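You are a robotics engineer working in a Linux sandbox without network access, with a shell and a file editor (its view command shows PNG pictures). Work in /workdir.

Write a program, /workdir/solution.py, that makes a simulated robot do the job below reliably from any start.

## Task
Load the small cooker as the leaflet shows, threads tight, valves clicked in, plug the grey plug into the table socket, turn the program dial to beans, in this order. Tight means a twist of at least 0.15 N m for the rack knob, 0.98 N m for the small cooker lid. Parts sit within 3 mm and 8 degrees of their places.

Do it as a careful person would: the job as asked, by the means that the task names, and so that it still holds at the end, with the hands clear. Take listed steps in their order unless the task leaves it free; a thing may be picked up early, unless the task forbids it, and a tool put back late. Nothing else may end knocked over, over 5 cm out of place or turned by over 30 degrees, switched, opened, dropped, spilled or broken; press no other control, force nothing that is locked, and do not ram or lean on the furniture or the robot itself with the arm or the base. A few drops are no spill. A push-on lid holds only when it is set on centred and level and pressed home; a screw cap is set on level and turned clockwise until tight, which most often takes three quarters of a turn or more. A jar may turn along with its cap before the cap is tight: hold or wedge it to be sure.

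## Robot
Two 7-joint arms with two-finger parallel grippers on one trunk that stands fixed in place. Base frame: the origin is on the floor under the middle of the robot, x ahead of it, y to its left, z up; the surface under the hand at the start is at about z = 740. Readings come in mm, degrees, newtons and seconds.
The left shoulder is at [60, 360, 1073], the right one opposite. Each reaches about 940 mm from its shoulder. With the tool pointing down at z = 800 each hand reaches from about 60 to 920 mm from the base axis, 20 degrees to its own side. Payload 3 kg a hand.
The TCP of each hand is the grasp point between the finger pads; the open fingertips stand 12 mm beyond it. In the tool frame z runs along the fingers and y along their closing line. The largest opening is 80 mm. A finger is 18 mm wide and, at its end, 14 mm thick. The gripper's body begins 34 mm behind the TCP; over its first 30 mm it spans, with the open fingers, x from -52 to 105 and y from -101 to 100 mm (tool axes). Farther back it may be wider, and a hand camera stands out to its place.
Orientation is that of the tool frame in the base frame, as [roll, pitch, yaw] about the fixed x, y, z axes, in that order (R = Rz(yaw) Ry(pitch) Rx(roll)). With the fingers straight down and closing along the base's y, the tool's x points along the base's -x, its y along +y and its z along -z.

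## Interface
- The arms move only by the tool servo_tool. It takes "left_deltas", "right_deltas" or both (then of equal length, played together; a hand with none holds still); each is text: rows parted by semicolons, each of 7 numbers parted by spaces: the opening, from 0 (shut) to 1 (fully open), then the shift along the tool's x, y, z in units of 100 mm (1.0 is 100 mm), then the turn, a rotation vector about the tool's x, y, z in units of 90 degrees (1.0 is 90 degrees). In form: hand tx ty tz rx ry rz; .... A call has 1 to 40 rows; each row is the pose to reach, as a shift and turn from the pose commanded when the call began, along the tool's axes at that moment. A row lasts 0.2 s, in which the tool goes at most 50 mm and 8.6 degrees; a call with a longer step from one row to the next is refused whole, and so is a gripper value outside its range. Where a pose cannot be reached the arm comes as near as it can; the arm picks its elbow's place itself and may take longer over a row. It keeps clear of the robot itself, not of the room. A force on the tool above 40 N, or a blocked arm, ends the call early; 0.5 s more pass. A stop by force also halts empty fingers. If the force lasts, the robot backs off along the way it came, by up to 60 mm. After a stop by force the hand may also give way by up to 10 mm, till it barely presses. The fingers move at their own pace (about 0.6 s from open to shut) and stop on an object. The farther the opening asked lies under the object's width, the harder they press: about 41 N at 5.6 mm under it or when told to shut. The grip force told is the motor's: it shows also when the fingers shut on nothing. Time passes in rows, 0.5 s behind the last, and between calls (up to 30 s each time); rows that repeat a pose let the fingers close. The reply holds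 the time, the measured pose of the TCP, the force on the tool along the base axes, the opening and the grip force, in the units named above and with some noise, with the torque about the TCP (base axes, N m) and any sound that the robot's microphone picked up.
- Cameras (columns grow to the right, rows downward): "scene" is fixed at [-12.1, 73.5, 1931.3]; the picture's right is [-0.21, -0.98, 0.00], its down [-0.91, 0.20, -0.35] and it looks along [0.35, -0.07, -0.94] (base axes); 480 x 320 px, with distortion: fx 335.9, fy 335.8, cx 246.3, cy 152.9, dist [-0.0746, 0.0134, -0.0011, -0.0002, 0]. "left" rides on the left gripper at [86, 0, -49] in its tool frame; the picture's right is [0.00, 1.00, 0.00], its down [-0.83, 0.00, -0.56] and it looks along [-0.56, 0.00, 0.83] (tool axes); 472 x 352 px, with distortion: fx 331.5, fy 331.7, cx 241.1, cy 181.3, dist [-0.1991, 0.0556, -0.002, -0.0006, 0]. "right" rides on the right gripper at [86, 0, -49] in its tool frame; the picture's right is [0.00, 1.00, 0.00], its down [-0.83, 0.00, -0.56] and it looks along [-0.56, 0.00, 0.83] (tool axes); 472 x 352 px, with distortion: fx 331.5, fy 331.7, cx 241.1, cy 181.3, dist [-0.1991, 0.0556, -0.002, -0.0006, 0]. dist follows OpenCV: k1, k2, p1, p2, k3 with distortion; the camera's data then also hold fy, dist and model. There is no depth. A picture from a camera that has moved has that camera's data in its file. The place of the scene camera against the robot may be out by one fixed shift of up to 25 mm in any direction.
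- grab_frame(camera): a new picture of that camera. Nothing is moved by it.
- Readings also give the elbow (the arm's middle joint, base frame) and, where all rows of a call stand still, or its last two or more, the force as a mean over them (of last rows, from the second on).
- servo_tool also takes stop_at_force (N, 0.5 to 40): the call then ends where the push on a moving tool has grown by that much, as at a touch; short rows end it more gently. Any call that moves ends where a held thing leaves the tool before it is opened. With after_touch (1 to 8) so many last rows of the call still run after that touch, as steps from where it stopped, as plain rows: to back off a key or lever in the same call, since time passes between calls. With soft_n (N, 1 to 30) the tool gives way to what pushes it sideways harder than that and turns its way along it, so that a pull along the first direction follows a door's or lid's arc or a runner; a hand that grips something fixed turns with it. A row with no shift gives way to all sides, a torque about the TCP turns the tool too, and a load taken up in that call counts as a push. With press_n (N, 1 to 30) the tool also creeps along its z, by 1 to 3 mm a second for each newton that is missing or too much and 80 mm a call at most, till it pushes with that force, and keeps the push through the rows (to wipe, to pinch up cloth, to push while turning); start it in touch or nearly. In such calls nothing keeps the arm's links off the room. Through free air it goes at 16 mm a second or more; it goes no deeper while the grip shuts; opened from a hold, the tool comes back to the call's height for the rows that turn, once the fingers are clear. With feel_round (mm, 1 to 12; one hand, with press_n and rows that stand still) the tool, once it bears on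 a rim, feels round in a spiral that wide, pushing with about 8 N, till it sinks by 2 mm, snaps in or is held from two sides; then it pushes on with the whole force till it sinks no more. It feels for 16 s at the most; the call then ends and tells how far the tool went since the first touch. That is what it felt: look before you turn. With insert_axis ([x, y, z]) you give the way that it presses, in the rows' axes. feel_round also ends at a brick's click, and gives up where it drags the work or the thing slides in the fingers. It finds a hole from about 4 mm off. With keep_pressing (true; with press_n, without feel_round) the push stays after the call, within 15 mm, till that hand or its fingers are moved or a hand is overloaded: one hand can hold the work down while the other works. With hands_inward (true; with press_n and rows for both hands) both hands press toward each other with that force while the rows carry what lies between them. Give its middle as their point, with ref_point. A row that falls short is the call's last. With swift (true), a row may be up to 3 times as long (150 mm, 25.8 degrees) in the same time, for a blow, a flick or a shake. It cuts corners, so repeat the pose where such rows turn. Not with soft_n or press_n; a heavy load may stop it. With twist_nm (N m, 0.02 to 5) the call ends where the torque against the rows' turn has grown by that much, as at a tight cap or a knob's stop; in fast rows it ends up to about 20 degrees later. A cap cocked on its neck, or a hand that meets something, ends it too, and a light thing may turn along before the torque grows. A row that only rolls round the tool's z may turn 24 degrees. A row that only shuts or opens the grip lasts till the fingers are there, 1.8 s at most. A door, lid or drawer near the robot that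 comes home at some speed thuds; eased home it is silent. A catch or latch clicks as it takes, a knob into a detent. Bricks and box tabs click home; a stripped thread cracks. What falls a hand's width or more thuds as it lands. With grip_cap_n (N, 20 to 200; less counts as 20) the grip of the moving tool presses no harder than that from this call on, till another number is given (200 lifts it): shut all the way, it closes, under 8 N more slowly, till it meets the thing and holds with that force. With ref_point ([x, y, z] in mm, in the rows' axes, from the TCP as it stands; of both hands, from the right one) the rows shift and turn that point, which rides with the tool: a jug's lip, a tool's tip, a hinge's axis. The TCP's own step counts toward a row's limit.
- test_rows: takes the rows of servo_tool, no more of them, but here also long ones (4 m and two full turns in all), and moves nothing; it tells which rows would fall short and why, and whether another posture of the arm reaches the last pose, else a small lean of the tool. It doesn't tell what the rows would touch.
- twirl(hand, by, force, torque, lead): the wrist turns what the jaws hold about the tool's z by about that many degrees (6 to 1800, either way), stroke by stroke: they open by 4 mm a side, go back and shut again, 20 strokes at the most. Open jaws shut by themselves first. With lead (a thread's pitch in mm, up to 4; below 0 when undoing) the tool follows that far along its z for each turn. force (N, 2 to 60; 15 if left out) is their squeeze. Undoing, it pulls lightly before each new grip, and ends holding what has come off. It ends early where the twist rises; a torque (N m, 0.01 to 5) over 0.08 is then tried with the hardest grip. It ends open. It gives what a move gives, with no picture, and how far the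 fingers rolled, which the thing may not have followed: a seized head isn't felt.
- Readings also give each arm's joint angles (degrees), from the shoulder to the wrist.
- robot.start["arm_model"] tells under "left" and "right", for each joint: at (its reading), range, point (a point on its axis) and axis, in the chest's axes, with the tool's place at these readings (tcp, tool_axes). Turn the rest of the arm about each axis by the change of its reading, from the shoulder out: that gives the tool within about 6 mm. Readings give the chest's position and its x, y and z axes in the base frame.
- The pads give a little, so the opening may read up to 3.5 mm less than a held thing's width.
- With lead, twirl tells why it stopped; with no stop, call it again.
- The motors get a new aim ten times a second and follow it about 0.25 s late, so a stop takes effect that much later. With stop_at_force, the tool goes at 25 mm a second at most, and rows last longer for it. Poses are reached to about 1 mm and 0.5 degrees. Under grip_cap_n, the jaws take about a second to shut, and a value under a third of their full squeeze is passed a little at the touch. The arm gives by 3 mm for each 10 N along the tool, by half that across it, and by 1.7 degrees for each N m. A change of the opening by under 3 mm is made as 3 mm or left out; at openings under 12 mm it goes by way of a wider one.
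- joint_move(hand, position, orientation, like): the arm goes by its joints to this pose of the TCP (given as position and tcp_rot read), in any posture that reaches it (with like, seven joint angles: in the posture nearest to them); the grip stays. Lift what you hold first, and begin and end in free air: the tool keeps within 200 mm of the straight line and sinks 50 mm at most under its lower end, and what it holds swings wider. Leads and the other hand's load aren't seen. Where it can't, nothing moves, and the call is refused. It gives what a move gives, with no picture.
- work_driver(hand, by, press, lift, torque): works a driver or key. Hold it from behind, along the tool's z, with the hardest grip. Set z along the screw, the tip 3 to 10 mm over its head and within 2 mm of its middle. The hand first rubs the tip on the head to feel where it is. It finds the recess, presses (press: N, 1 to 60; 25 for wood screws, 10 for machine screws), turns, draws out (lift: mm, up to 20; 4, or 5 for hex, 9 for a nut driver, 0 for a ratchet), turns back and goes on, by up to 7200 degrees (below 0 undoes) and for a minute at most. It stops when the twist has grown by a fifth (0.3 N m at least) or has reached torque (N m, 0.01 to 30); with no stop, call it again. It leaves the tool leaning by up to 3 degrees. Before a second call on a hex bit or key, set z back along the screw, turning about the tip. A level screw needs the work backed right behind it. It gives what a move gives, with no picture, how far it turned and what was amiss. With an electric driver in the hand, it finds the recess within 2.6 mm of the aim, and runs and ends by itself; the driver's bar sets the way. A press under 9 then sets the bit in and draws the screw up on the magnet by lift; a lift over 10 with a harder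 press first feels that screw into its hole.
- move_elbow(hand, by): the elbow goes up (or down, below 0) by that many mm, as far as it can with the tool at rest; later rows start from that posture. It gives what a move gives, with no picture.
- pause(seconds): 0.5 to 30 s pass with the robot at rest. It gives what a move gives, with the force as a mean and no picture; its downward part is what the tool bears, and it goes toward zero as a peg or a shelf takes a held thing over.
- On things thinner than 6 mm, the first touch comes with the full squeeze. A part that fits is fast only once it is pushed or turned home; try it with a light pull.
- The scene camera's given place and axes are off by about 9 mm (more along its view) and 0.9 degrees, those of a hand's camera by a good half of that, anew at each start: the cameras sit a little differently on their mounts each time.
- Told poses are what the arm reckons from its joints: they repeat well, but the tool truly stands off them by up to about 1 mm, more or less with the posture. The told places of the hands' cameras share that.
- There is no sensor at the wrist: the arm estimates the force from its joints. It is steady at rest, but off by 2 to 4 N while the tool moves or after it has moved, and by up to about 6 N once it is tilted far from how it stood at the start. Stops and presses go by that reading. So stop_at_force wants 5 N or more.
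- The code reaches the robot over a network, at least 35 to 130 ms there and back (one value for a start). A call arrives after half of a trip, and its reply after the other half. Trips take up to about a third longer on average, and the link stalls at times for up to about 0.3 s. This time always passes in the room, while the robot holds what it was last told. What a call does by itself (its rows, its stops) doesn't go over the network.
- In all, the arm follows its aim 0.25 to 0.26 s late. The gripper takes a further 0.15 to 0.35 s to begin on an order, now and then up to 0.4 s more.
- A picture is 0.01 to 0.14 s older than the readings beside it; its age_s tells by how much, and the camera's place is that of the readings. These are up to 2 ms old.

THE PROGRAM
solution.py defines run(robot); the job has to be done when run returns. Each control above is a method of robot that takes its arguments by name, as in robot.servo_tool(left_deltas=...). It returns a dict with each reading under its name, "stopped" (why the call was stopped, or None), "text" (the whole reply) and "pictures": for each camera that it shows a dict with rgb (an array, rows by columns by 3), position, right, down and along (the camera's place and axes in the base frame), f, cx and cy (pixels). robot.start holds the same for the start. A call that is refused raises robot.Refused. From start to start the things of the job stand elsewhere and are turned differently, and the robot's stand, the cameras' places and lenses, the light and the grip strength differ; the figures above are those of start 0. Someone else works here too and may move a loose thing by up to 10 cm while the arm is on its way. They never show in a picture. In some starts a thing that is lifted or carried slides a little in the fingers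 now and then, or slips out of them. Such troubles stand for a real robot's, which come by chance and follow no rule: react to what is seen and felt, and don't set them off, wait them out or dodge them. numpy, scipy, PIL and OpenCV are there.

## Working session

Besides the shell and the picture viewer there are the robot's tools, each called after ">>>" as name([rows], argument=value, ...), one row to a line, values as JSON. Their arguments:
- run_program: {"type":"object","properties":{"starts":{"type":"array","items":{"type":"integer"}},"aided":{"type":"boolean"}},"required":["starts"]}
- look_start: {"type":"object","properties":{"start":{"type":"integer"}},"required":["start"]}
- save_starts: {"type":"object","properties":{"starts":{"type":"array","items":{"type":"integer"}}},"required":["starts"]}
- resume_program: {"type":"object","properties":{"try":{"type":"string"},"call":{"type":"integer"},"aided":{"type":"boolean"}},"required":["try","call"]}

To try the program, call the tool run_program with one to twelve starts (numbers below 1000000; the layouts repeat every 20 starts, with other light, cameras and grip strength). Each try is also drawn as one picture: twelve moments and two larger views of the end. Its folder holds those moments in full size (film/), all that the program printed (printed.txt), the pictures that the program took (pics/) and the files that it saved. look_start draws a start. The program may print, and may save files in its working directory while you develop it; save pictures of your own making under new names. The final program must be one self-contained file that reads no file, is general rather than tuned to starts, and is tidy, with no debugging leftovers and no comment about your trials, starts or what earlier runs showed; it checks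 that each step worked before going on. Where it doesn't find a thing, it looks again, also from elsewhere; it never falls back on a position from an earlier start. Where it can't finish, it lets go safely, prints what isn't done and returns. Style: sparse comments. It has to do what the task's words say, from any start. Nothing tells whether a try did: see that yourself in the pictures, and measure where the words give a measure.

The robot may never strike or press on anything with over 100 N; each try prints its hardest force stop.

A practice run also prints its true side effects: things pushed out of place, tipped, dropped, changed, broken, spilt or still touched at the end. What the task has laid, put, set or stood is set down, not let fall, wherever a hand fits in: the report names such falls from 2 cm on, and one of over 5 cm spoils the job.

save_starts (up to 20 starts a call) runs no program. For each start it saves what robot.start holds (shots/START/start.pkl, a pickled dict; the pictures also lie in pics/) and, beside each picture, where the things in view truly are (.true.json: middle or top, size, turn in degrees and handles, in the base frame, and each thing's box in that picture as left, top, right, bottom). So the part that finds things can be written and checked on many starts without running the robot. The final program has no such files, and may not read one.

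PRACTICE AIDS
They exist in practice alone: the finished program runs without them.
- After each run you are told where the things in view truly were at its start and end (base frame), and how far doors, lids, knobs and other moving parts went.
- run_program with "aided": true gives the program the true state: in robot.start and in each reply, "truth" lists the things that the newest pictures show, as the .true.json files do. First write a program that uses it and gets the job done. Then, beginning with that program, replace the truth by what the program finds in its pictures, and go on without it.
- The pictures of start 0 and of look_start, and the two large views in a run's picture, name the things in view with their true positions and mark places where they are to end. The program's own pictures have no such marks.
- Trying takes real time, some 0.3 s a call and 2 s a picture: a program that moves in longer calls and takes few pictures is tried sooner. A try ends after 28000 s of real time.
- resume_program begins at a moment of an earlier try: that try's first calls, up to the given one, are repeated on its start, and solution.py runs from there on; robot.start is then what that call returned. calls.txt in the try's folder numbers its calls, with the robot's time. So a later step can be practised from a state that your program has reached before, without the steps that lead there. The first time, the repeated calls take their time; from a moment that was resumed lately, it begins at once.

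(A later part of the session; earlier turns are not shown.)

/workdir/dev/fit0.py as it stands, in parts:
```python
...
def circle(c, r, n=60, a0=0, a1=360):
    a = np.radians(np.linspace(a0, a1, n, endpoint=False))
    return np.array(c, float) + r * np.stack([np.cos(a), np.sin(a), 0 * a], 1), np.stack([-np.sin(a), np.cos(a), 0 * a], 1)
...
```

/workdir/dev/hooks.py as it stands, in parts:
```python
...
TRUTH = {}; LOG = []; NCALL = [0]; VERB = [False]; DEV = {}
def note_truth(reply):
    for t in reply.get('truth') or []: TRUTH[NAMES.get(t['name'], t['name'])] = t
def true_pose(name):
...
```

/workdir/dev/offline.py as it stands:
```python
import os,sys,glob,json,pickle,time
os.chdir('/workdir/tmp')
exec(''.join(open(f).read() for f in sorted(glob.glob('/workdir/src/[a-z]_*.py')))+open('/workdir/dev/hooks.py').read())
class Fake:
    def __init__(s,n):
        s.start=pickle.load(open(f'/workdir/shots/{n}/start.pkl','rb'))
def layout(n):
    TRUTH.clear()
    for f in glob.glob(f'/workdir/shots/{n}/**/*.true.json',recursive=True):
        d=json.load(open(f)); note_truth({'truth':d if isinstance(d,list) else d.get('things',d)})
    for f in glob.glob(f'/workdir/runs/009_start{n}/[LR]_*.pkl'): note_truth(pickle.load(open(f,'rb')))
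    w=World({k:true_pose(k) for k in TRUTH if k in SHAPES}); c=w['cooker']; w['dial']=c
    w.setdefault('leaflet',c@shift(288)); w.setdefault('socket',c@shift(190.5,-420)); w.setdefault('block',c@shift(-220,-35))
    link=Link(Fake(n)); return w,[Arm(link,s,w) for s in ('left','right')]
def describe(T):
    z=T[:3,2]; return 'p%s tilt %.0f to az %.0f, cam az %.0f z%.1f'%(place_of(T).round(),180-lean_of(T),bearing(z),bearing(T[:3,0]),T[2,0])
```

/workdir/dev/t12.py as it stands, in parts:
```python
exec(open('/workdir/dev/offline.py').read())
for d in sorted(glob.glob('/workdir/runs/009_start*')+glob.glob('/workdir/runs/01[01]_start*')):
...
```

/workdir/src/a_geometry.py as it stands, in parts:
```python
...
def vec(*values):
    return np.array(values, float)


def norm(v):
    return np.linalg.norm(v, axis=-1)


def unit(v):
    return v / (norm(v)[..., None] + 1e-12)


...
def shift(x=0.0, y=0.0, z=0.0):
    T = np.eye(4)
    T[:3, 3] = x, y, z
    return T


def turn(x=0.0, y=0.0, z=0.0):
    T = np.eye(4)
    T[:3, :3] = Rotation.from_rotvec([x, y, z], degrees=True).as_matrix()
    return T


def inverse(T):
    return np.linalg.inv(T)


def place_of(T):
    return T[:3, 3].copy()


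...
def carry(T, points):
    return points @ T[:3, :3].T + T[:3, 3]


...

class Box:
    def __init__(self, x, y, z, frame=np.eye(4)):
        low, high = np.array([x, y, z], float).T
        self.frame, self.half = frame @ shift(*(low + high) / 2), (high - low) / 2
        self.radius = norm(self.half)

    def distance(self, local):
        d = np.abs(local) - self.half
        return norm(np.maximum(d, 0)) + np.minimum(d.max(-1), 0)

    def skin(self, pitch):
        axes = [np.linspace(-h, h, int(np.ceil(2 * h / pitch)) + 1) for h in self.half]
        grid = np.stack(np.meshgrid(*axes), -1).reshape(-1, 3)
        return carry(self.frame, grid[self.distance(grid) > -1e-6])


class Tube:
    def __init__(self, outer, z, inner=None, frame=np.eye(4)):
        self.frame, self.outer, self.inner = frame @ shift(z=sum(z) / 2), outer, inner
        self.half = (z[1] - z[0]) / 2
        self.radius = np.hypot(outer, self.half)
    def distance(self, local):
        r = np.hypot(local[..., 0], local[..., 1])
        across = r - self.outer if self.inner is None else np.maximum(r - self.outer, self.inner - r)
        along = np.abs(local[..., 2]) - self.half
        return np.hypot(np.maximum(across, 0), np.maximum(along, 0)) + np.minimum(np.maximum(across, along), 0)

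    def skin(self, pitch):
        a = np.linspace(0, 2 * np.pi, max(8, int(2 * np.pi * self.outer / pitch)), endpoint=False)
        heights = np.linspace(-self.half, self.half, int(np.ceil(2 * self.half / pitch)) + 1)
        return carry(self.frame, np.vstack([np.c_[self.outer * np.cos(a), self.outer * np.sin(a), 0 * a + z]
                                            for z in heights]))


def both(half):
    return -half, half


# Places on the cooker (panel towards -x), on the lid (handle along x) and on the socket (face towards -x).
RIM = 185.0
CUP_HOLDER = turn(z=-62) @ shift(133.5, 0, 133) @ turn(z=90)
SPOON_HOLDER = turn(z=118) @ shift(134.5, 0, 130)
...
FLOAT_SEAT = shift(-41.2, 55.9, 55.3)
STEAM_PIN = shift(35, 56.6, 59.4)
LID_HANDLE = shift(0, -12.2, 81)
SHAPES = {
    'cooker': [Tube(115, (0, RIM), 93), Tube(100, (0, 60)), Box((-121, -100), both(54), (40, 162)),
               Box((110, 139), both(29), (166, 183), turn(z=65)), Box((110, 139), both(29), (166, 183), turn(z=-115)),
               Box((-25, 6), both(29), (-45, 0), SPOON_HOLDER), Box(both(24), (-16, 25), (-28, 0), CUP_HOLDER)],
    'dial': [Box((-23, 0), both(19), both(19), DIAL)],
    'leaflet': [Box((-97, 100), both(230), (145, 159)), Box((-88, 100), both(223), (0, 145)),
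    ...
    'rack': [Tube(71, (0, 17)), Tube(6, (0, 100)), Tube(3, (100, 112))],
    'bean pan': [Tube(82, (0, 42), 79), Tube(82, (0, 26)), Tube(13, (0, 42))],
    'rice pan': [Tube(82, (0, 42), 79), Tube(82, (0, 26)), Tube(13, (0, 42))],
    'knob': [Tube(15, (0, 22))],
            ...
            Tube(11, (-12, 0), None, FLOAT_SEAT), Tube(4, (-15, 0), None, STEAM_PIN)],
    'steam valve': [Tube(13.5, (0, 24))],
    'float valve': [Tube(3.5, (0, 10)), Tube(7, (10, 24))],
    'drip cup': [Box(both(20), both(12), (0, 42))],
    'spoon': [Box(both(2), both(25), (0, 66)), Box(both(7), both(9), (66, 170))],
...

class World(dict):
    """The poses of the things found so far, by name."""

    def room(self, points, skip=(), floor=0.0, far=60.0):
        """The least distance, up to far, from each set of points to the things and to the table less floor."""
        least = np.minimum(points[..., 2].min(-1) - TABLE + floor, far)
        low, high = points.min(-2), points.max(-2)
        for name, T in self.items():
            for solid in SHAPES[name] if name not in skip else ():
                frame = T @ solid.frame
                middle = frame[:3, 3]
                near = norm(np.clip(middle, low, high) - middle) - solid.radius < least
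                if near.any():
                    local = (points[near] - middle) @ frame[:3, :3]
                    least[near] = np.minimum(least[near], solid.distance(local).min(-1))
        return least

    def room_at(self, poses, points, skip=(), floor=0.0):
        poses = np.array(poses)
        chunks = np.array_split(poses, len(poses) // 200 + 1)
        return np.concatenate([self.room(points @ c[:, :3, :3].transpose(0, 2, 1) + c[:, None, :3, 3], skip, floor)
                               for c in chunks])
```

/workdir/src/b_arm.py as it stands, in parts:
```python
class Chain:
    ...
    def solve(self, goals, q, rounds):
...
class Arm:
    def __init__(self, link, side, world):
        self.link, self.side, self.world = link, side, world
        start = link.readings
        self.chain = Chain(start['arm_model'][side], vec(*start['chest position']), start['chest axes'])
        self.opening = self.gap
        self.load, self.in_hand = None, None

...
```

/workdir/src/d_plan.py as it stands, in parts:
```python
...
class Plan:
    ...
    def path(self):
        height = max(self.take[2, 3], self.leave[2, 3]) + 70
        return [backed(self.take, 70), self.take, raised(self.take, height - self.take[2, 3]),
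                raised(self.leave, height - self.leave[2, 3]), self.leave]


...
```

View /workdir/tmp/m.png

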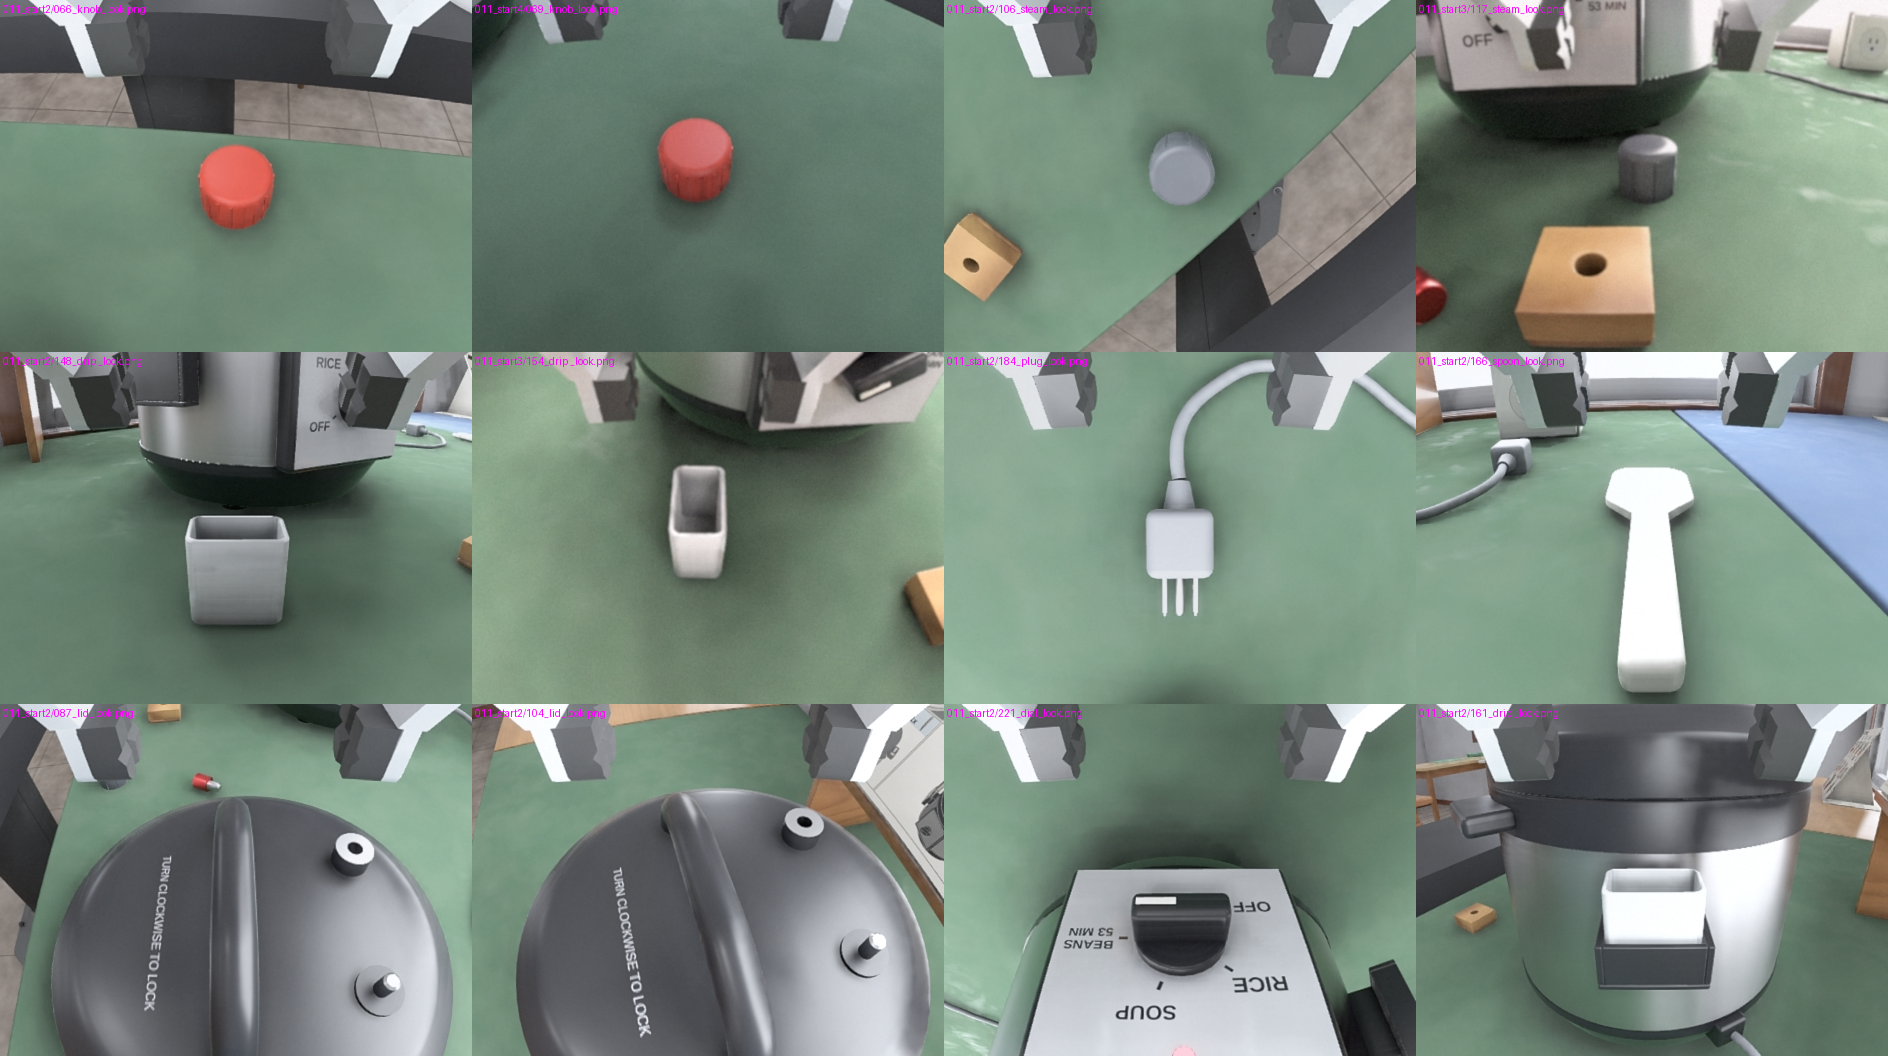

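```bash
cd /workdir && python - <<'E'
s=open('src/a_geometry.py').read()
s=s.replace('''        return carry(self.frame, grid[self.distance(grid) > -1e-6])
''','''        return carry(self.frame, grid[self.distance(grid) > -1e-6])

    def hides(self, start, way):
        """Whether the stretches from start along way, in the solid's own frame, pass through it."""
        first, last = crossing(start, way, np.maximum(self.half - 2.5, .1))
        return first.max(-1) < last.min(-1)
''')
s=s.replace('''                                            for z in heights]))
''','''                                            for z in heights]))

    def hides(self, start, way):
        first, last = crossing(start[:, 2], way[:, 2], self.half - 1.5)
        start, way = start[:, :2], way[:, :2]
        closest = np.clip(-(start * way).sum(1) / ((way * way).sum(1) + 1e-9), first, last)
        least, *ends = (norm(start + way * t[:, None]) for t in (closest, first, last))
        return (first < last) & (least < self.outer - 2.5) & (np.maximum(*ends) > (self.inner or -3) + 2.5)
''')
s=s.replace('''class Box:
''','''def crossing(start, way, half):
    """The fractions of way, between 0 and 1, at which a stretch enters and leaves the span from -half to half."""
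    way = np.where(np.abs(way) < 1e-9, 1e-9, way)
    a, b = (-half - start) / way, (half - start) / way
    return np.maximum(np.minimum(a, b), 0), np.minimum(np.maximum(a, b), 1)


class Box:
''')
s=s.replace('''    def room_at(self''','''    def hides(self, points, eye, skip=()):
        """Which of the points cannot be seen from eye for the things in the way."""
        return hidden([(T, solid) for name, T in self.items() if name not in skip for solid in SHAPES[name]], points, eye)

    def room_at(self''')
s=s.replace('''class World(dict):''','''def hidden(solids, points, eye):
    result = np.zeros(len(points), bool)
    for T, solid in solids:
        back = inverse(T @ solid.frame)
        start = carry(back, points)
        result |= solid.hides(start, carry(back, eye) - start)
    return result


class World(dict):''')
open('src/a_geometry.py','w').write(s)
E
cat > src/c_models.py <<'E'


COLOURS = ('any', 'red', 'blue', 'yellow', 'wood', 'white', 'grey', 'dark', 'plain')


class Model:
    """What a thing looks like: points on its edges, each between two faces, and points on its coloured faces."""

    def __init__(self, *pieces):
        self.points, self.tangents, self.left, self.right, self.sharp, self.spots, self.normals, self.colours = \
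            (np.concatenate(column) for column in zip(*pieces))
        self.middle = (self.points.min(0) + self.points.max(0)) / 2
        self.size = norm(self.points - self.middle).max()

    def seen_from(self, eye):
        """Which edge points lie on the outline or on a plain crease, and which spots face the eye."""
        view = unit(eye - self.points)
        a, b = (view * self.left).sum(1), (view * self.right).sum(1)
        return (a * b < 0) | self.sharp & (np.minimum(a, b) > .15), (unit(eye - self.spots) * self.normals).sum(1) > .3


def loft(loops, colour='any', pitch=3.0, frame=np.eye(4), sharp=55, caps=(0, 1)):
    """The skin over closed loops that run anticlockwise, from the bottom up. An end without a cap has no edge."""
    loops = list(carry(frame, np.array(loops, float)))
    middles = [np.tile(loop.mean(0), (len(loop), 1)) for loop in (loops[0], loops[-1])]
    a = np.array(middles[:1] * caps[0] + loops + middles[1:] * caps[1])
    b = np.roll(a, -1, 1)
    normals = unit(np.cross(b[1:] - a[:-1], a[1:] - b[:-1]))
    start, end, left, right = (np.vstack([p.reshape(-1, 3), q.reshape(-1, 3)]) for p, q in [
        (a[1:-1], a[:-1]), (b[1:-1], a[1:]), (normals[:-1], np.roll(normals, 1, 1)), (normals[1:], normals)])
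    bend = (left * right).sum(1)
    counts = np.floor(norm(end - start) / pitch + np.arange(len(start)) * .618 % 1).astype(int) * (bend < .9999)
    i = np.repeat(np.arange(len(start)), counts)
    along = (np.concatenate([np.arange(n) for n in counts]) + .5) / counts[i]
    points = start[i] + (end - start)[i] * along[:, None]

    area = np.cumsum(norm(np.cross(b[1:] - a[:-1], a[1:] - b[:-1])).ravel() / 2)
    k = np.arange(.5, area[-1] / (2.5 * pitch) ** 2 * (colour != 'any'))
    j = np.searchsorted(area, k * (2.5 * pitch) ** 2)
    u, v = (.15 + .7 * (k * f % 1)[:, None] for f in (.755, .57))
    low, high = (p.reshape(-1, 3)[j] * (1 - u) + q.reshape(-1, 3)[j] * u for p, q in [(a[:-1], b[:-1]), (a[1:], b[1:])])
    return (points, unit(end - start)[i], left[i], right[i], bend[i] < np.cos(np.radians(sharp)),
            low * (1 - v) + high * v, normals.reshape(-1, 3)[j], np.full(len(j), COLOURS.index(colour)))


def lathe(profile, *style, **options):
    a = np.linspace(0, 2 * np.pi, int(24 + max(r for r, _ in profile) / 2), endpoint=False)
    return loft([np.c_[r * np.cos(a), r * np.sin(a), z + 0 * a] for r, z in profile], *style, **options)


def prism(outline, heights, *style, **options):
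    return loft([[(x, y, z) for x, y in outline] for z in heights], *style, **options)


def oblong(x, y, z, radius=0.0):
    """A level loop round a rectangle, with its corners rounded."""
    corners = [(x[1] - radius, y[1] - radius), (x[0] + radius, y[1] - radius),
               (x[0] + radius, y[0] + radius), (x[1] - radius, y[0] + radius)]
    return [(cx + radius * np.cos(a), cy + radius * np.sin(a), z) for i, (cx, cy) in enumerate(corners)
            for a in np.radians(90 * i + np.linspace(0, 90, 4 if radius else 1))]


def brick(x, y, z, *style, radius=0.0, **options):
    """A box with all its edges rounded."""
    steps = [(1 - np.sin(a), 1 - np.cos(a)) for a in np.radians([0, 45, 90])] if radius else [(0, 0)]
    levels = [(radius * d, z[0] + radius * h) for d, h in steps] + [(radius * d, z[1] - radius * h) for d, h in steps[::-1]]
    return loft([oblong((x[0] + d, x[1] - d), (y[0] + d, y[1] - d), h, radius and radius - d + .01) for d, h in levels],
                *style, **options)


def patch(x, y, *style, **options):
    return loft([oblong(x, y, -.1), oblong(x, y, 0)], *style, **options)


def disc(radius, *style, **options):
    return lathe([(radius, -.1), (radius, 0)], *style, **options)


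FACING = turn(y=-90) @ turn(z=-90)


def pan_model(colour, fill, p):
    return Model(lathe([(p[0], 5), (p[1], 42), (p[2], 42), (p[2] - 1, 30)], colour, 5, caps=(0, 0)),
                 lathe([(p[3], 28), (p[3], 41), (p[3] - 1, 42), (p[4], 42), (p[4], 41)], colour, 2.5, caps=(0, 0), sharp=40),
                 lathe([(70, 26), (25, 26)], fill, 8, caps=(0, 0)))


def cap_model(colour, p):
    r, h, a, b = p
    return Model(lathe([(r - b, 0), (r, b), (r, h - a), (r - a * .3, h - a * .3), (r - a, h)], colour, 2, caps=(1, 1)))


def holder(frame, x, y, wall, depth):
    inner = [(low + wall, high - wall) for low, high in (x, y)]
    return loft([oblong(x, y, -depth), oblong(x, y, 0), oblong(*inner, 0), oblong(*inner, -1)], 'dark', 3, frame, caps=(1, 0))


DIMS = {'bean pan': [80, 82, 79, 13, 6.6], 'knob': [15, 22, 2.5, 1], 'steam valve': [13.5, 24, 3, 1],
        'pot': [92, 100, 140, 91, 138], 'rack': [70, 61.8, 16, 6, 100, 3.0, 112, 3.5, 13],
        'lid': [113, 114.5, 25, 11, 4, 3.5, 11, 0, 0, 0, 0, 0, 0, 0, 0], 'float valve': [3.5, 10, 7, 24], 'drip cup': [20, 12, 42, 19.5, 11.5, 2, 2.5],
        'spoon': [2, 13, 21, 25, 54, 74, 9, 7, 168], 'plug': [27, 13.5, 24, 2.5, 6.3, 15.7, 4, 17, 20, 3.2],
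        'socket': [42, 5, 89, 25, 47, 6.3, 50.6, 38.7, 1.1, 3.5, 2.7], 'block': [18, 16, 4.3],
        'cooker': [114.3, 97.3, 185, 138, 25, 180, 167, 120, 51, 40, 155, 5.5, 28, 45, 23, 15, 22, 0, 0, 0, 0, 0, 0],
        'dial': [18, 6, 22, 3, 17, 2], 'leaflet': [213, 332, -99, 160, 36]}


def build(name, p):
    if name == 'bean pan':
        return pan_model('blue', 'dark', p)
    if name == 'rice pan':
        return pan_model('yellow', 'white', p)
    if name == 'knob':
        return cap_model('red', p)
    if name == 'steam valve':
        return cap_model('grey', p)
    if name == 'pot':
        return Model(lathe([(p[1] - 1, p[4]), (p[1], p[4] + .5), (p[1], p[2]), (p[3], p[2]), (p[3], p[2] - 5)], 'plain', 6, caps=(0, 0)),
                     lathe([(p[0], 15), (p[0], 125)], 'any', 8, caps=(0, 0)))
    if name == 'rack':
        return Model(lathe([(p[0] - 1, p[8]), (p[0], p[8]), (p[0], p[2]), (p[1], p[2]), (p[1], p[8]), (p[1] + 1, p[8])], 'plain', 5, caps=(0, 0)),
                     *[brick((14, 58), both(p[7]), (p[8], p[2]), 'plain', 4, frame=turn(z=a)) for a in (0, 120, 240)],
                     lathe([(p[3], 25), (p[3], p[4]), (p[5], p[4])], 'any', 3, caps=(0, 0)),
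                     lathe([(p[5], p[4] + 2), (p[5], p[6])], 'any', 1.5))
    if name == 'lid':
        return Model(lathe([(p[0] - 3, 0), (p[0], 0), (p[1], p[2]), (p[1] - 4, p[2] + 7), (100, 40), (60, 46)], 'dark', 6),
                     lathe([(p[3], -10), (p[3], 0), (p[4], 0), (p[4], -1)], 'plain', 1.2, FLOAT_SEAT @ shift(*p[7:10]), caps=(0, 0)),
                     lathe([(p[5], -11), (p[5], 0)], 'any', 1.2, STEAM_PIN @ shift(*p[10:13])),
                     lathe([(p[6], -38), (p[6], 38)], 'any', 5, LID_HANDLE @ shift(0, *p[13:15]) @ turn(y=90), caps=(0, 0)))
    if name == 'float valve':
        return Model(lathe([(p[0] - .7, 0), (p[0], .7), (p[0], p[1] - 1)], 'plain', 1.2, caps=(1, 0)),
                     lathe([(p[2], p[1]), (p[2], p[3] - .7), (p[2] - .7, p[3])], 'red', 1.5, caps=(1, 1)))
    if name == 'drip cup':
        return Model(loft([oblong(both(p[3]), both(p[4]), 0, p[6]), oblong(both(p[0]), both(p[1]), p[2], p[6]),
                           oblong(both(p[0] - p[5]), both(p[1] - p[5]), p[2], 1), oblong(both(p[0] - p[5]), both(p[1] - p[5]), p[2] - 2, 1)],
                          'white', 2.5, caps=(1, 0)))
    if name == 'spoon':
        return Model(loft([oblong(both(x), both(y), z, 1.5) for x, y, z in [
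            (p[0], p[1], 0), (p[0], p[2], 3.5), (p[0], p[3], 11), (p[0], p[3], p[4]), (p[7], p[6], p[5]), (p[7], p[6], p[8])]],
            'white', 3, caps=(1, 1)))
    if name == 'plug':
        return Model(brick((-p[0], 0), both(p[1]), (0, p[2]), 'grey', 2, radius=p[3], caps=(1, 1)),
                     *[brick((2, p[7]), (y - .75, y + .75), (p[5] - p[9], p[5] + p[9]), 'any', 2.5, caps=(1, 1)) for y in both(p[4])],
                     lathe([(2.3, 2), (2.3, p[8])], 'any', 2, shift(z=p[6]) @ turn(y=90)),
                     lathe([(6, 28), (4.5, 39)], 'grey', 2, shift(z=12) @ turn(y=-90), caps=(0, 0)))
    if name == 'socket':
        return Model(patch(both(p[0]), (p[1], p[2]), 'white', 4, FACING), disc(p[3], 'any', 4, FACING @ shift(0, p[4])),
                     *[patch((x - p[8], x + p[8]), (p[6] - p[9], p[6] + p[9]), 'any', 1, FACING) for x in both(p[5])],
                     disc(p[10], 'any', 1, FACING @ shift(0, p[7])))
    if name == 'block':
        return Model(brick(both(p[0]), both(p[0]), (0, p[1]), 'wood', 2.5, caps=(1, 1)), disc(p[2], 'any', 2, shift(z=p[1])))
    if name == 'cooker':
        return Model(lathe([(p[0], 160), (p[0], p[2]), (p[1], p[2]), (p[1] - 3, p[2] - 8)], 'dark', 6, caps=(0, 0)),
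                     *[brick((116, p[3]), both(p[4]), (p[6], p[5]), 'dark', 4, frame=turn(z=a), radius=2, caps=(1, 1)) for a in (65, -115)],
                     patch(both(p[8]), (p[9], p[10]), 'white', 5, shift(-p[7]) @ FACING),
                     holder(SPOON_HOLDER @ shift(*p[17:20]), both(p[11]), both(p[12]), 2, p[13]),
                     holder(CUP_HOLDER @ shift(*p[20:23]), both(p[14]), both(p[15]), 2, p[16]))
    if name == 'dial':
        return Model(brick(both(p[1]), both(p[0]), (8, p[2]), 'dark', 2, frame=FACING, radius=1.5),
                     patch(both(p[5]), (p[3], p[4]), 'white', .8, FACING @ shift(z=p[2] + .2)))
    if name == 'leaflet':
        return Model(patch(both(p[0]), (0, p[1]), 'plain', 10, shift(p[2], 0, p[3]) @ turn(y=p[4]) @ FACING))


DIMS['rice pan'] = DIMS['bean pan']
MODELS = {name: build(name, p) for name, p in DIMS.items()}
E
cat > src/c_picture.py <<'E'


def ramp(values, zero, one):
    return np.clip((values - zero) / (one - zero), 0, 1)


def nudge(x):
    return shift(*x[:3]) @ turn(*x[3:])


class Camera:
    """A hand's camera and how far it sits from where it is told to be."""

    def __init__(self):
        self.error = np.zeros(6)


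class Picture:
    def __init__(self, shot, camera, tool, gap):
        self.camera, self.tool, self.gap = camera, tool, gap
        self.told = shift(*shot['position'])
        self.told[:3, :3] = Rotation.from_matrix(np.array([shot['right'], shot['down'], shot['along']]).T).as_matrix()
        self.focus, self.centre = vec(shot['f'], shot.get('fy', shot['f'])), vec(shot['cx'], shot['cy'])
        self.distortion = shot.get('dist', np.zeros(5))
        self.rgb = shot['rgb'].astype(np.float32)
        self.image = cv2.GaussianBlur(np.sqrt(self.rgb * 255), (0, 0), .6)
        self.size = vec(*self.rgb.shape[1::-1])
        self.grains = {}
        self.paints = self.classify()
        self.fingers = [(tool @ turn(z=a) @ shift(y=gap / 2), box) for a in (0, 180)
                        for box in (Box(both(14), (-4, 19), (-10, 17)), Box(both(16), (-2, 32), (-40, -4)))]

    def classify(self):
        """How well each pixel suits each of COLOURS and, last, the table's green."""
        smooth = cv2.GaussianBlur(self.rgb, (0, 0), .7)
        r, g, b = np.log(smooth + 12).transpose(2, 0, 1)
        light = smooth.mean(2)
        green = ramp(np.minimum(g - r, 2 * (g - b)), .05, .13)
        plain = (1 - green) * ramp(np.abs(r - b), .4, .25)
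        warm = ramp(g - b, .12, .22) * ramp(r - g, .08, .16) * ramp(r - g, .7, .55)
        return np.dstack([0 * r, ramp(r - g, .25, .45) * ramp(g - b, .45, .3), ramp(b - r, .25, .45) * ramp(b - g, .05, .2),
                          ramp(g - b, .25, .45) * ramp(r - g, .35, .25), warm, plain * ramp(light, 60, 110),
                          plain * ramp(light, 15, 30) * ramp(light, 240, 215), plain * ramp(light, 170, 120), plain, green])

    def grain(self, blur):
        """The direction of the edges round each pixel, as a doubled angle whose length tells how plain they are."""
        blur = round(max(blur, .7) * 2) / 2
        if blur not in self.grains:
            gx, gy = (cv2.Sobel(self.image, -1, dx, 1 - dx) / 8 for dx in (1, 0))
            xx, yy, xy = ((a * b).sum(2) for a, b in [(gx, gx), (gy, gy), (gx, gy)])
            tensor = np.dstack([xx - yy, 2 * xy, xx + yy]) / np.sqrt(1 + (xx + yy) / 100)[..., None]
            tensor = cv2.GaussianBlur(tensor, (0, 0), blur)
            self.grains[blur] = tensor[..., :2] / (tensor[..., 2:] + 12 / max(1, blur))
        return self.grains[blur]

    @property
    def pose(self):
        return self.told @ nudge(self.camera.error)

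    @property
    def eye(self):
        return place_of(self.pose)

    def project(self, points):
        """The pixels of the points, and which of them lie in the picture."""
        local = carry(inverse(self.pose), points)
        depth = np.maximum(local[..., 2], 1)
        x, y = local[..., 0] / depth, local[..., 1] / depth
        k1, k2, p1, p2, k3 = self.distortion
        square = x * x + y * y
        r = np.minimum(square, 1.4)
        scale = 1 + r * (k1 + r * (k2 + r * k3)) + 2 * (p1 * y + p2 * x)
        pixels = np.stack([x * scale + p2 * r, y * scale + p1 * r], -1) * self.focus + self.centre
        return pixels, (depth > 10) & (square < 1.4) & ((pixels > 2) & (pixels < self.size - 3)).all(-1)

    def read(self, layers, pixels):
        columns, rows = np.clip(np.rint(pixels), 0, self.size - 1).astype(int).T
        return layers[rows.T, columns.T]

    def shows(self, points, world):
        eye = self.eye
        return self.project(points)[1] & ~hidden(self.fingers, points, eye) & ~world.hides(points, eye)

    def features(self, name, T, world):
        """The indices of the model's edge points and spots that can be seen when the thing stands at T."""
        model = MODELS[name]
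        edges, spots = map(np.flatnonzero, model.seen_from(carry(inverse(T), self.eye)))
        shown = self.shows(carry(T, np.vstack([model.points[edges], model.spots[spots]])), World(world, **{name: T}))
        return edges[shown[:len(edges)]], spots[shown[len(edges):]], shown[:len(edges)].mean()

    def across(self, points, tangents):
        pixels, inside = self.project(points)
        along = unit(self.project(points + tangents * .1)[0] - pixels)
        return pixels, along[..., ::-1] * vec(1, -1), inside

    def rate(self, name, edges, spots, poses, blur):
        """How well the edges and the colours of the picture agree with the thing at each of the poses."""
        model, R, t = MODELS[name], poses[:, :3, :3].transpose(0, 2, 1), poses[:, None, :3, 3]
        pixels, n, inside = self.across(model.points[edges] @ R + t, model.tangents[edges] @ R)
        grain = self.read(self.grain(blur), pixels)
        match = grain[..., 0] * (n[..., 0] ** 2 - n[..., 1] ** 2) + grain[..., 1] * 2 * n[..., 0] * n[..., 1]
        pixels, shown = self.project(model.spots[spots] @ R + t)
        paint = self.read(self.paints, pixels)[:, np.arange(len(spots)), model.colours[spots]]
        return (match * inside).sum(1) / (inside.sum(1) + 3), ((paint * shown).sum(1) + .25) / (shown.sum(1) + .5)

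    def find_edges(self, points, tangents, reach):
        """The edge nearest to each point within reach pixels: its pixel, its normal and a weight."""
        pixels, n, _ = self.across(points, tangents)
        steps = np.arange(-reach - 1, reach + 1.01, .5)
        spread = pixels[:, None] + steps[:, None] * n[:, None]
        side = (n[:, ::-1] * vec(1, -1))[:, None]
        left, middle, right = (cv2.remap(self.image, (spread + k * side).astype(np.float32), None, cv2.INTER_CUBIC,
                                         borderMode=cv2.BORDER_REPLICATE) for k in (-1, 0, 1))
        profile = (left + middle + right) / 3
        slope = norm(profile[:, 2:] - profile[:, :-2])
        before, here, after = slope[:, :-2], slope[:, 1:-1], slope[:, 2:]
        merit = np.sqrt(here) * np.exp(-.5 * (steps[2:-2] / reach) ** 2) * ((here >= after) & (here > before))
        i = np.arange(len(points)), merit.argmax(1)
        offset = steps[2:-2][i[1]] + .25 * (before - after)[i] / np.minimum((before + after - 2 * here)[i], -1e-6)
        return pixels + offset[:, None] * n, n, (merit[i] > 0) * ramp(here[i], 2.5, 12)


class Unknown:
    """A pose to be fitted, free to shift and turn in the given frame by about the given amounts."""

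    def __init__(self, name, pose, freedom, frame=None):
        self.name, self.first, self.freedom = name, pose, vec(*freedom)
        self.frame = shift(*place_of(pose)) if frame is None else frame
        self.change = np.zeros(6)

    @property
    def pose(self):
        return self.frame @ nudge(self.change) @ inverse(self.frame) @ self.first


def leverage(frame, points, pulls):
    R = frame[:3, :3]
    return np.hstack([pulls @ R, np.radians(np.cross(points - frame[:3, 3], pulls) @ R)])


def adjust(sightings, world, reaches, cameras=()):
    """Fits the unknowns of the (picture, unknown) pairs, and the errors of the cameras, to the pictures' edges."""
    unknowns = list({id(unknown): unknown for _, unknown in sightings}.values())
    owners = unknowns + list(cameras)
    scale = np.concatenate([u.freedom for u in unknowns] + [vec(5, 5, 7, .5, .5, .5) for _ in cameras])
    values = [u.change for u in unknowns] + [camera.error for camera in cameras]
    for reach in reaches:
        found = []
        for picture, unknown in sightings:
            model, T = MODELS[unknown.name], unknown.pose
            edges = picture.features(unknown.name, T, world)[0]
            if len(edges) > 5:
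                found.append((picture, unknown, model.points[edges], *picture.find_edges(
                    carry(T, model.points[edges]), model.tangents[edges] @ T[:3, :3].T, reach)))
        for _ in range(3):
            normal, side = np.eye(len(scale)), -np.concatenate(values) / np.where(scale, scale, 1)
            for picture, unknown, local, targets, n, weights in found:
                points = carry(unknown.pose, local)
                pixels = picture.project(points + np.eye(4, 3, -1)[:, None] * .1)[0]
                pulls = ((pixels[1:] - pixels[0]) * n).sum(-1).T * 10
                miss = ((targets - pixels[0]) * n).sum(1)
                J = np.zeros((len(points), len(owners), 6))
                J[:, owners.index(unknown)] = leverage(unknown.frame, points, pulls)
                if picture.camera in cameras:
                    J[:, owners.index(picture.camera)] = -leverage(picture.pose, points, pulls)
                J = J.reshape(len(points), -1) * scale
                weights = weights * min(2, 100 / len(points)) / (1 + (miss / max(.4, reach / 4)) ** 2)
                normal += J.T @ (J * weights[:, None])
                side += J.T @ (miss * weights)
            for value, step in zip(values, (np.linalg.solve(normal, side) * scale).reshape(-1, 6)):
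                value += step
E
cat > dev/vlib.py <<'E'
exec(open('/workdir/dev/offline.py').read())
np.set_printoptions(precision=2, suppress=True, linewidth=200)
def truth_world(truth, prior=None):
    TRUTH.clear(); note_truth({'truth':truth}); w=World()
    for k in TRUTH:
        if k in MODELS and k not in ('dial','leaflet'):
            w[k]=true_pose(k)
    return w
def load(f,cams):
    o=pickle.load(open(f,'rb')); side=o.get('side') or ('left' if os.path.basename(f)[0]=='L' else 'right'); pic=o['pic']
    if 'pose' in o and np.shape(o['pose'])==(4,4): tool=o['pose']
    else:
        C=np.eye(4); C[:3,:3]=np.array([pic['right'],pic['down'],pic['along']]).T; C[:3,3]=pic['position']
        M=np.eye(4); M[:3,:3]=np.array([[0,1,0],[-.8266,0,-.5627],[-.5627,0,.8266]]).T; M[:3,3]=86,0,-49; tool=C@inverse(M)
    p=Picture(pic,cams[side],tool,o.get('gap',80)); p.truth=o.get('truth') or []; p.file=f; p.side=side; return p
def overlay(p,items,world,sc=2,gam=.7,crop=None):
    im=cv2.resize((255*(p.rgb[...,::-1]/255.)**gam).astype(np.uint8),None,fx=sc,fy=sc,interpolation=cv2.INTER_CUBIC); us=[]
    for name,T in items:
        e,s,_=p.features(name,T,world); m=MODELS[name]
        for u in p.project(carry(T,m.points[e]))[0]:
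            cv2.circle(im,tuple(np.round((u+.5)*sc-.5).astype(int).tolist()),1,(255,0,255),-1); us.append((u+.5)*sc)
    if crop:
        us=np.array(us) if us else np.zeros((1,2)); im=cv2.getRectSubPix(im,crop,tuple(np.round((us.min(0)+us.max(0))/2).tolist()))
    im=np.ascontiguousarray(im[::-1,::-1]); cv2.putText(im,'/'.join(getattr(p,'file','').split('/')[-2:])[:-4],(3,12),0,.4,(0,255,255),1); return im
def sheet(L,cols,out='/workdir/tmp/m.png'):
    while len(L)%cols: L.append(L[0]*0)
    cv2.imwrite(out,np.vstack([np.hstack(L[i:i+cols]) for i in range(0,len(L),cols)]))
FLAT=(3,3,0,0,0,3)
E
cat > dev/v1.py <<'E'
exec(open('/workdir/dev/vlib.py').read())
n=sys.argv[1]; cams={'left':Camera(),'right':Camera()}
P=[load(f,cams) for f in sorted(glob.glob(f'/workdir/runs/009_start{n}/[LR]_*.pkl'))]
w=World()
for p in P: w.update(truth_world(p.truth))
w['leaflet']=w['cooker']@shift(288)
U={k:Unknown(k,T,FLAT) for k,T in w.items() if k!='leaflet'}
S=[(p,u) for p in P for u in U.values() if p.features(u.name,u.pose,w)[2]>.4]
t=time.time(); adjust(S,w,(12,8,5,3,2),list(cams.values())); print(len(S),time.time()-t,cams['left'].error,cams['right'].error)
for k,u in U.items(): print(k,u.change[[0,1,5]])
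names=sys.argv[2:]
sheet([overlay(p,[(k,u.pose) for k,u in U.items()]+[('leaflet',w['leaflet'])],w) for p in P if os.path.basename(p.file)[:-4] in names],2)
E
python dev/v1.py 5 L_over R_ck2 L_dial R_plug
```

```text
Traceback (most recent call last):
AttributeError: 'tuple' object has no attribute 'shape'

During handling of the above exception, another exception occurred:

Traceback (most recent call last):
  File "/workdir/dev/v1.py", line 3, in <module>
    P=[load(f,cams) for f in sorted(glob.glob(f'/workdir/runs/009_start{n}/[LR]_*.pkl'))]
       ~~~~^^^^^^^^
  File "<string>", line 11, in load
ValueError: setting an array element with a sequence. The requested array has an inhomogeneous shape after 2 dimensions. The detected shape was (2, 3) + inhomogeneous part.
```

```bash
cd /workdir && sed -i "s/if 'pose' in o and np.shape(o\['pose'\])==(4,4)/if isinstance(o.get('pose'),np.ndarray)/" dev/vlib.py && export OMP_NUM_THREADS=1 OPENBLAS_NUM_THREADS=1 && python dev/v1.py 5 L_over R_ck2 L_dial R_plug
```

```text
94 2.7765941619873047 [ 6.62 -3.89  2.3   0.05 -0.14  0.22] [ 0.6   1.64  6.98  0.03 -0.33 -0.12]
pot [-1.07 -0.49  0.02]
rack [-1.6   0.03 -0.86]
bean pan [-1.43 -0.4   0.01]
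rice pan [-1.14 -0.85  0.16]
drip cup [-1.47  0.34  0.58]
spoon [-1.29  0.14 -0.02]
knob [-1.75 -0.2   2.91]
lid [-1.43  0.23 -1.48]
steam valve [-1.73 -0.   -0.14]
float valve [-1.13  0.46 -0.28]
plug [ 0.99  0.65 -0.08]
socket [-1.45  0.72 -0.31]
cooker [-1.11  0.33  0.37]
block [-1.21  0.09 -0.  ]
```

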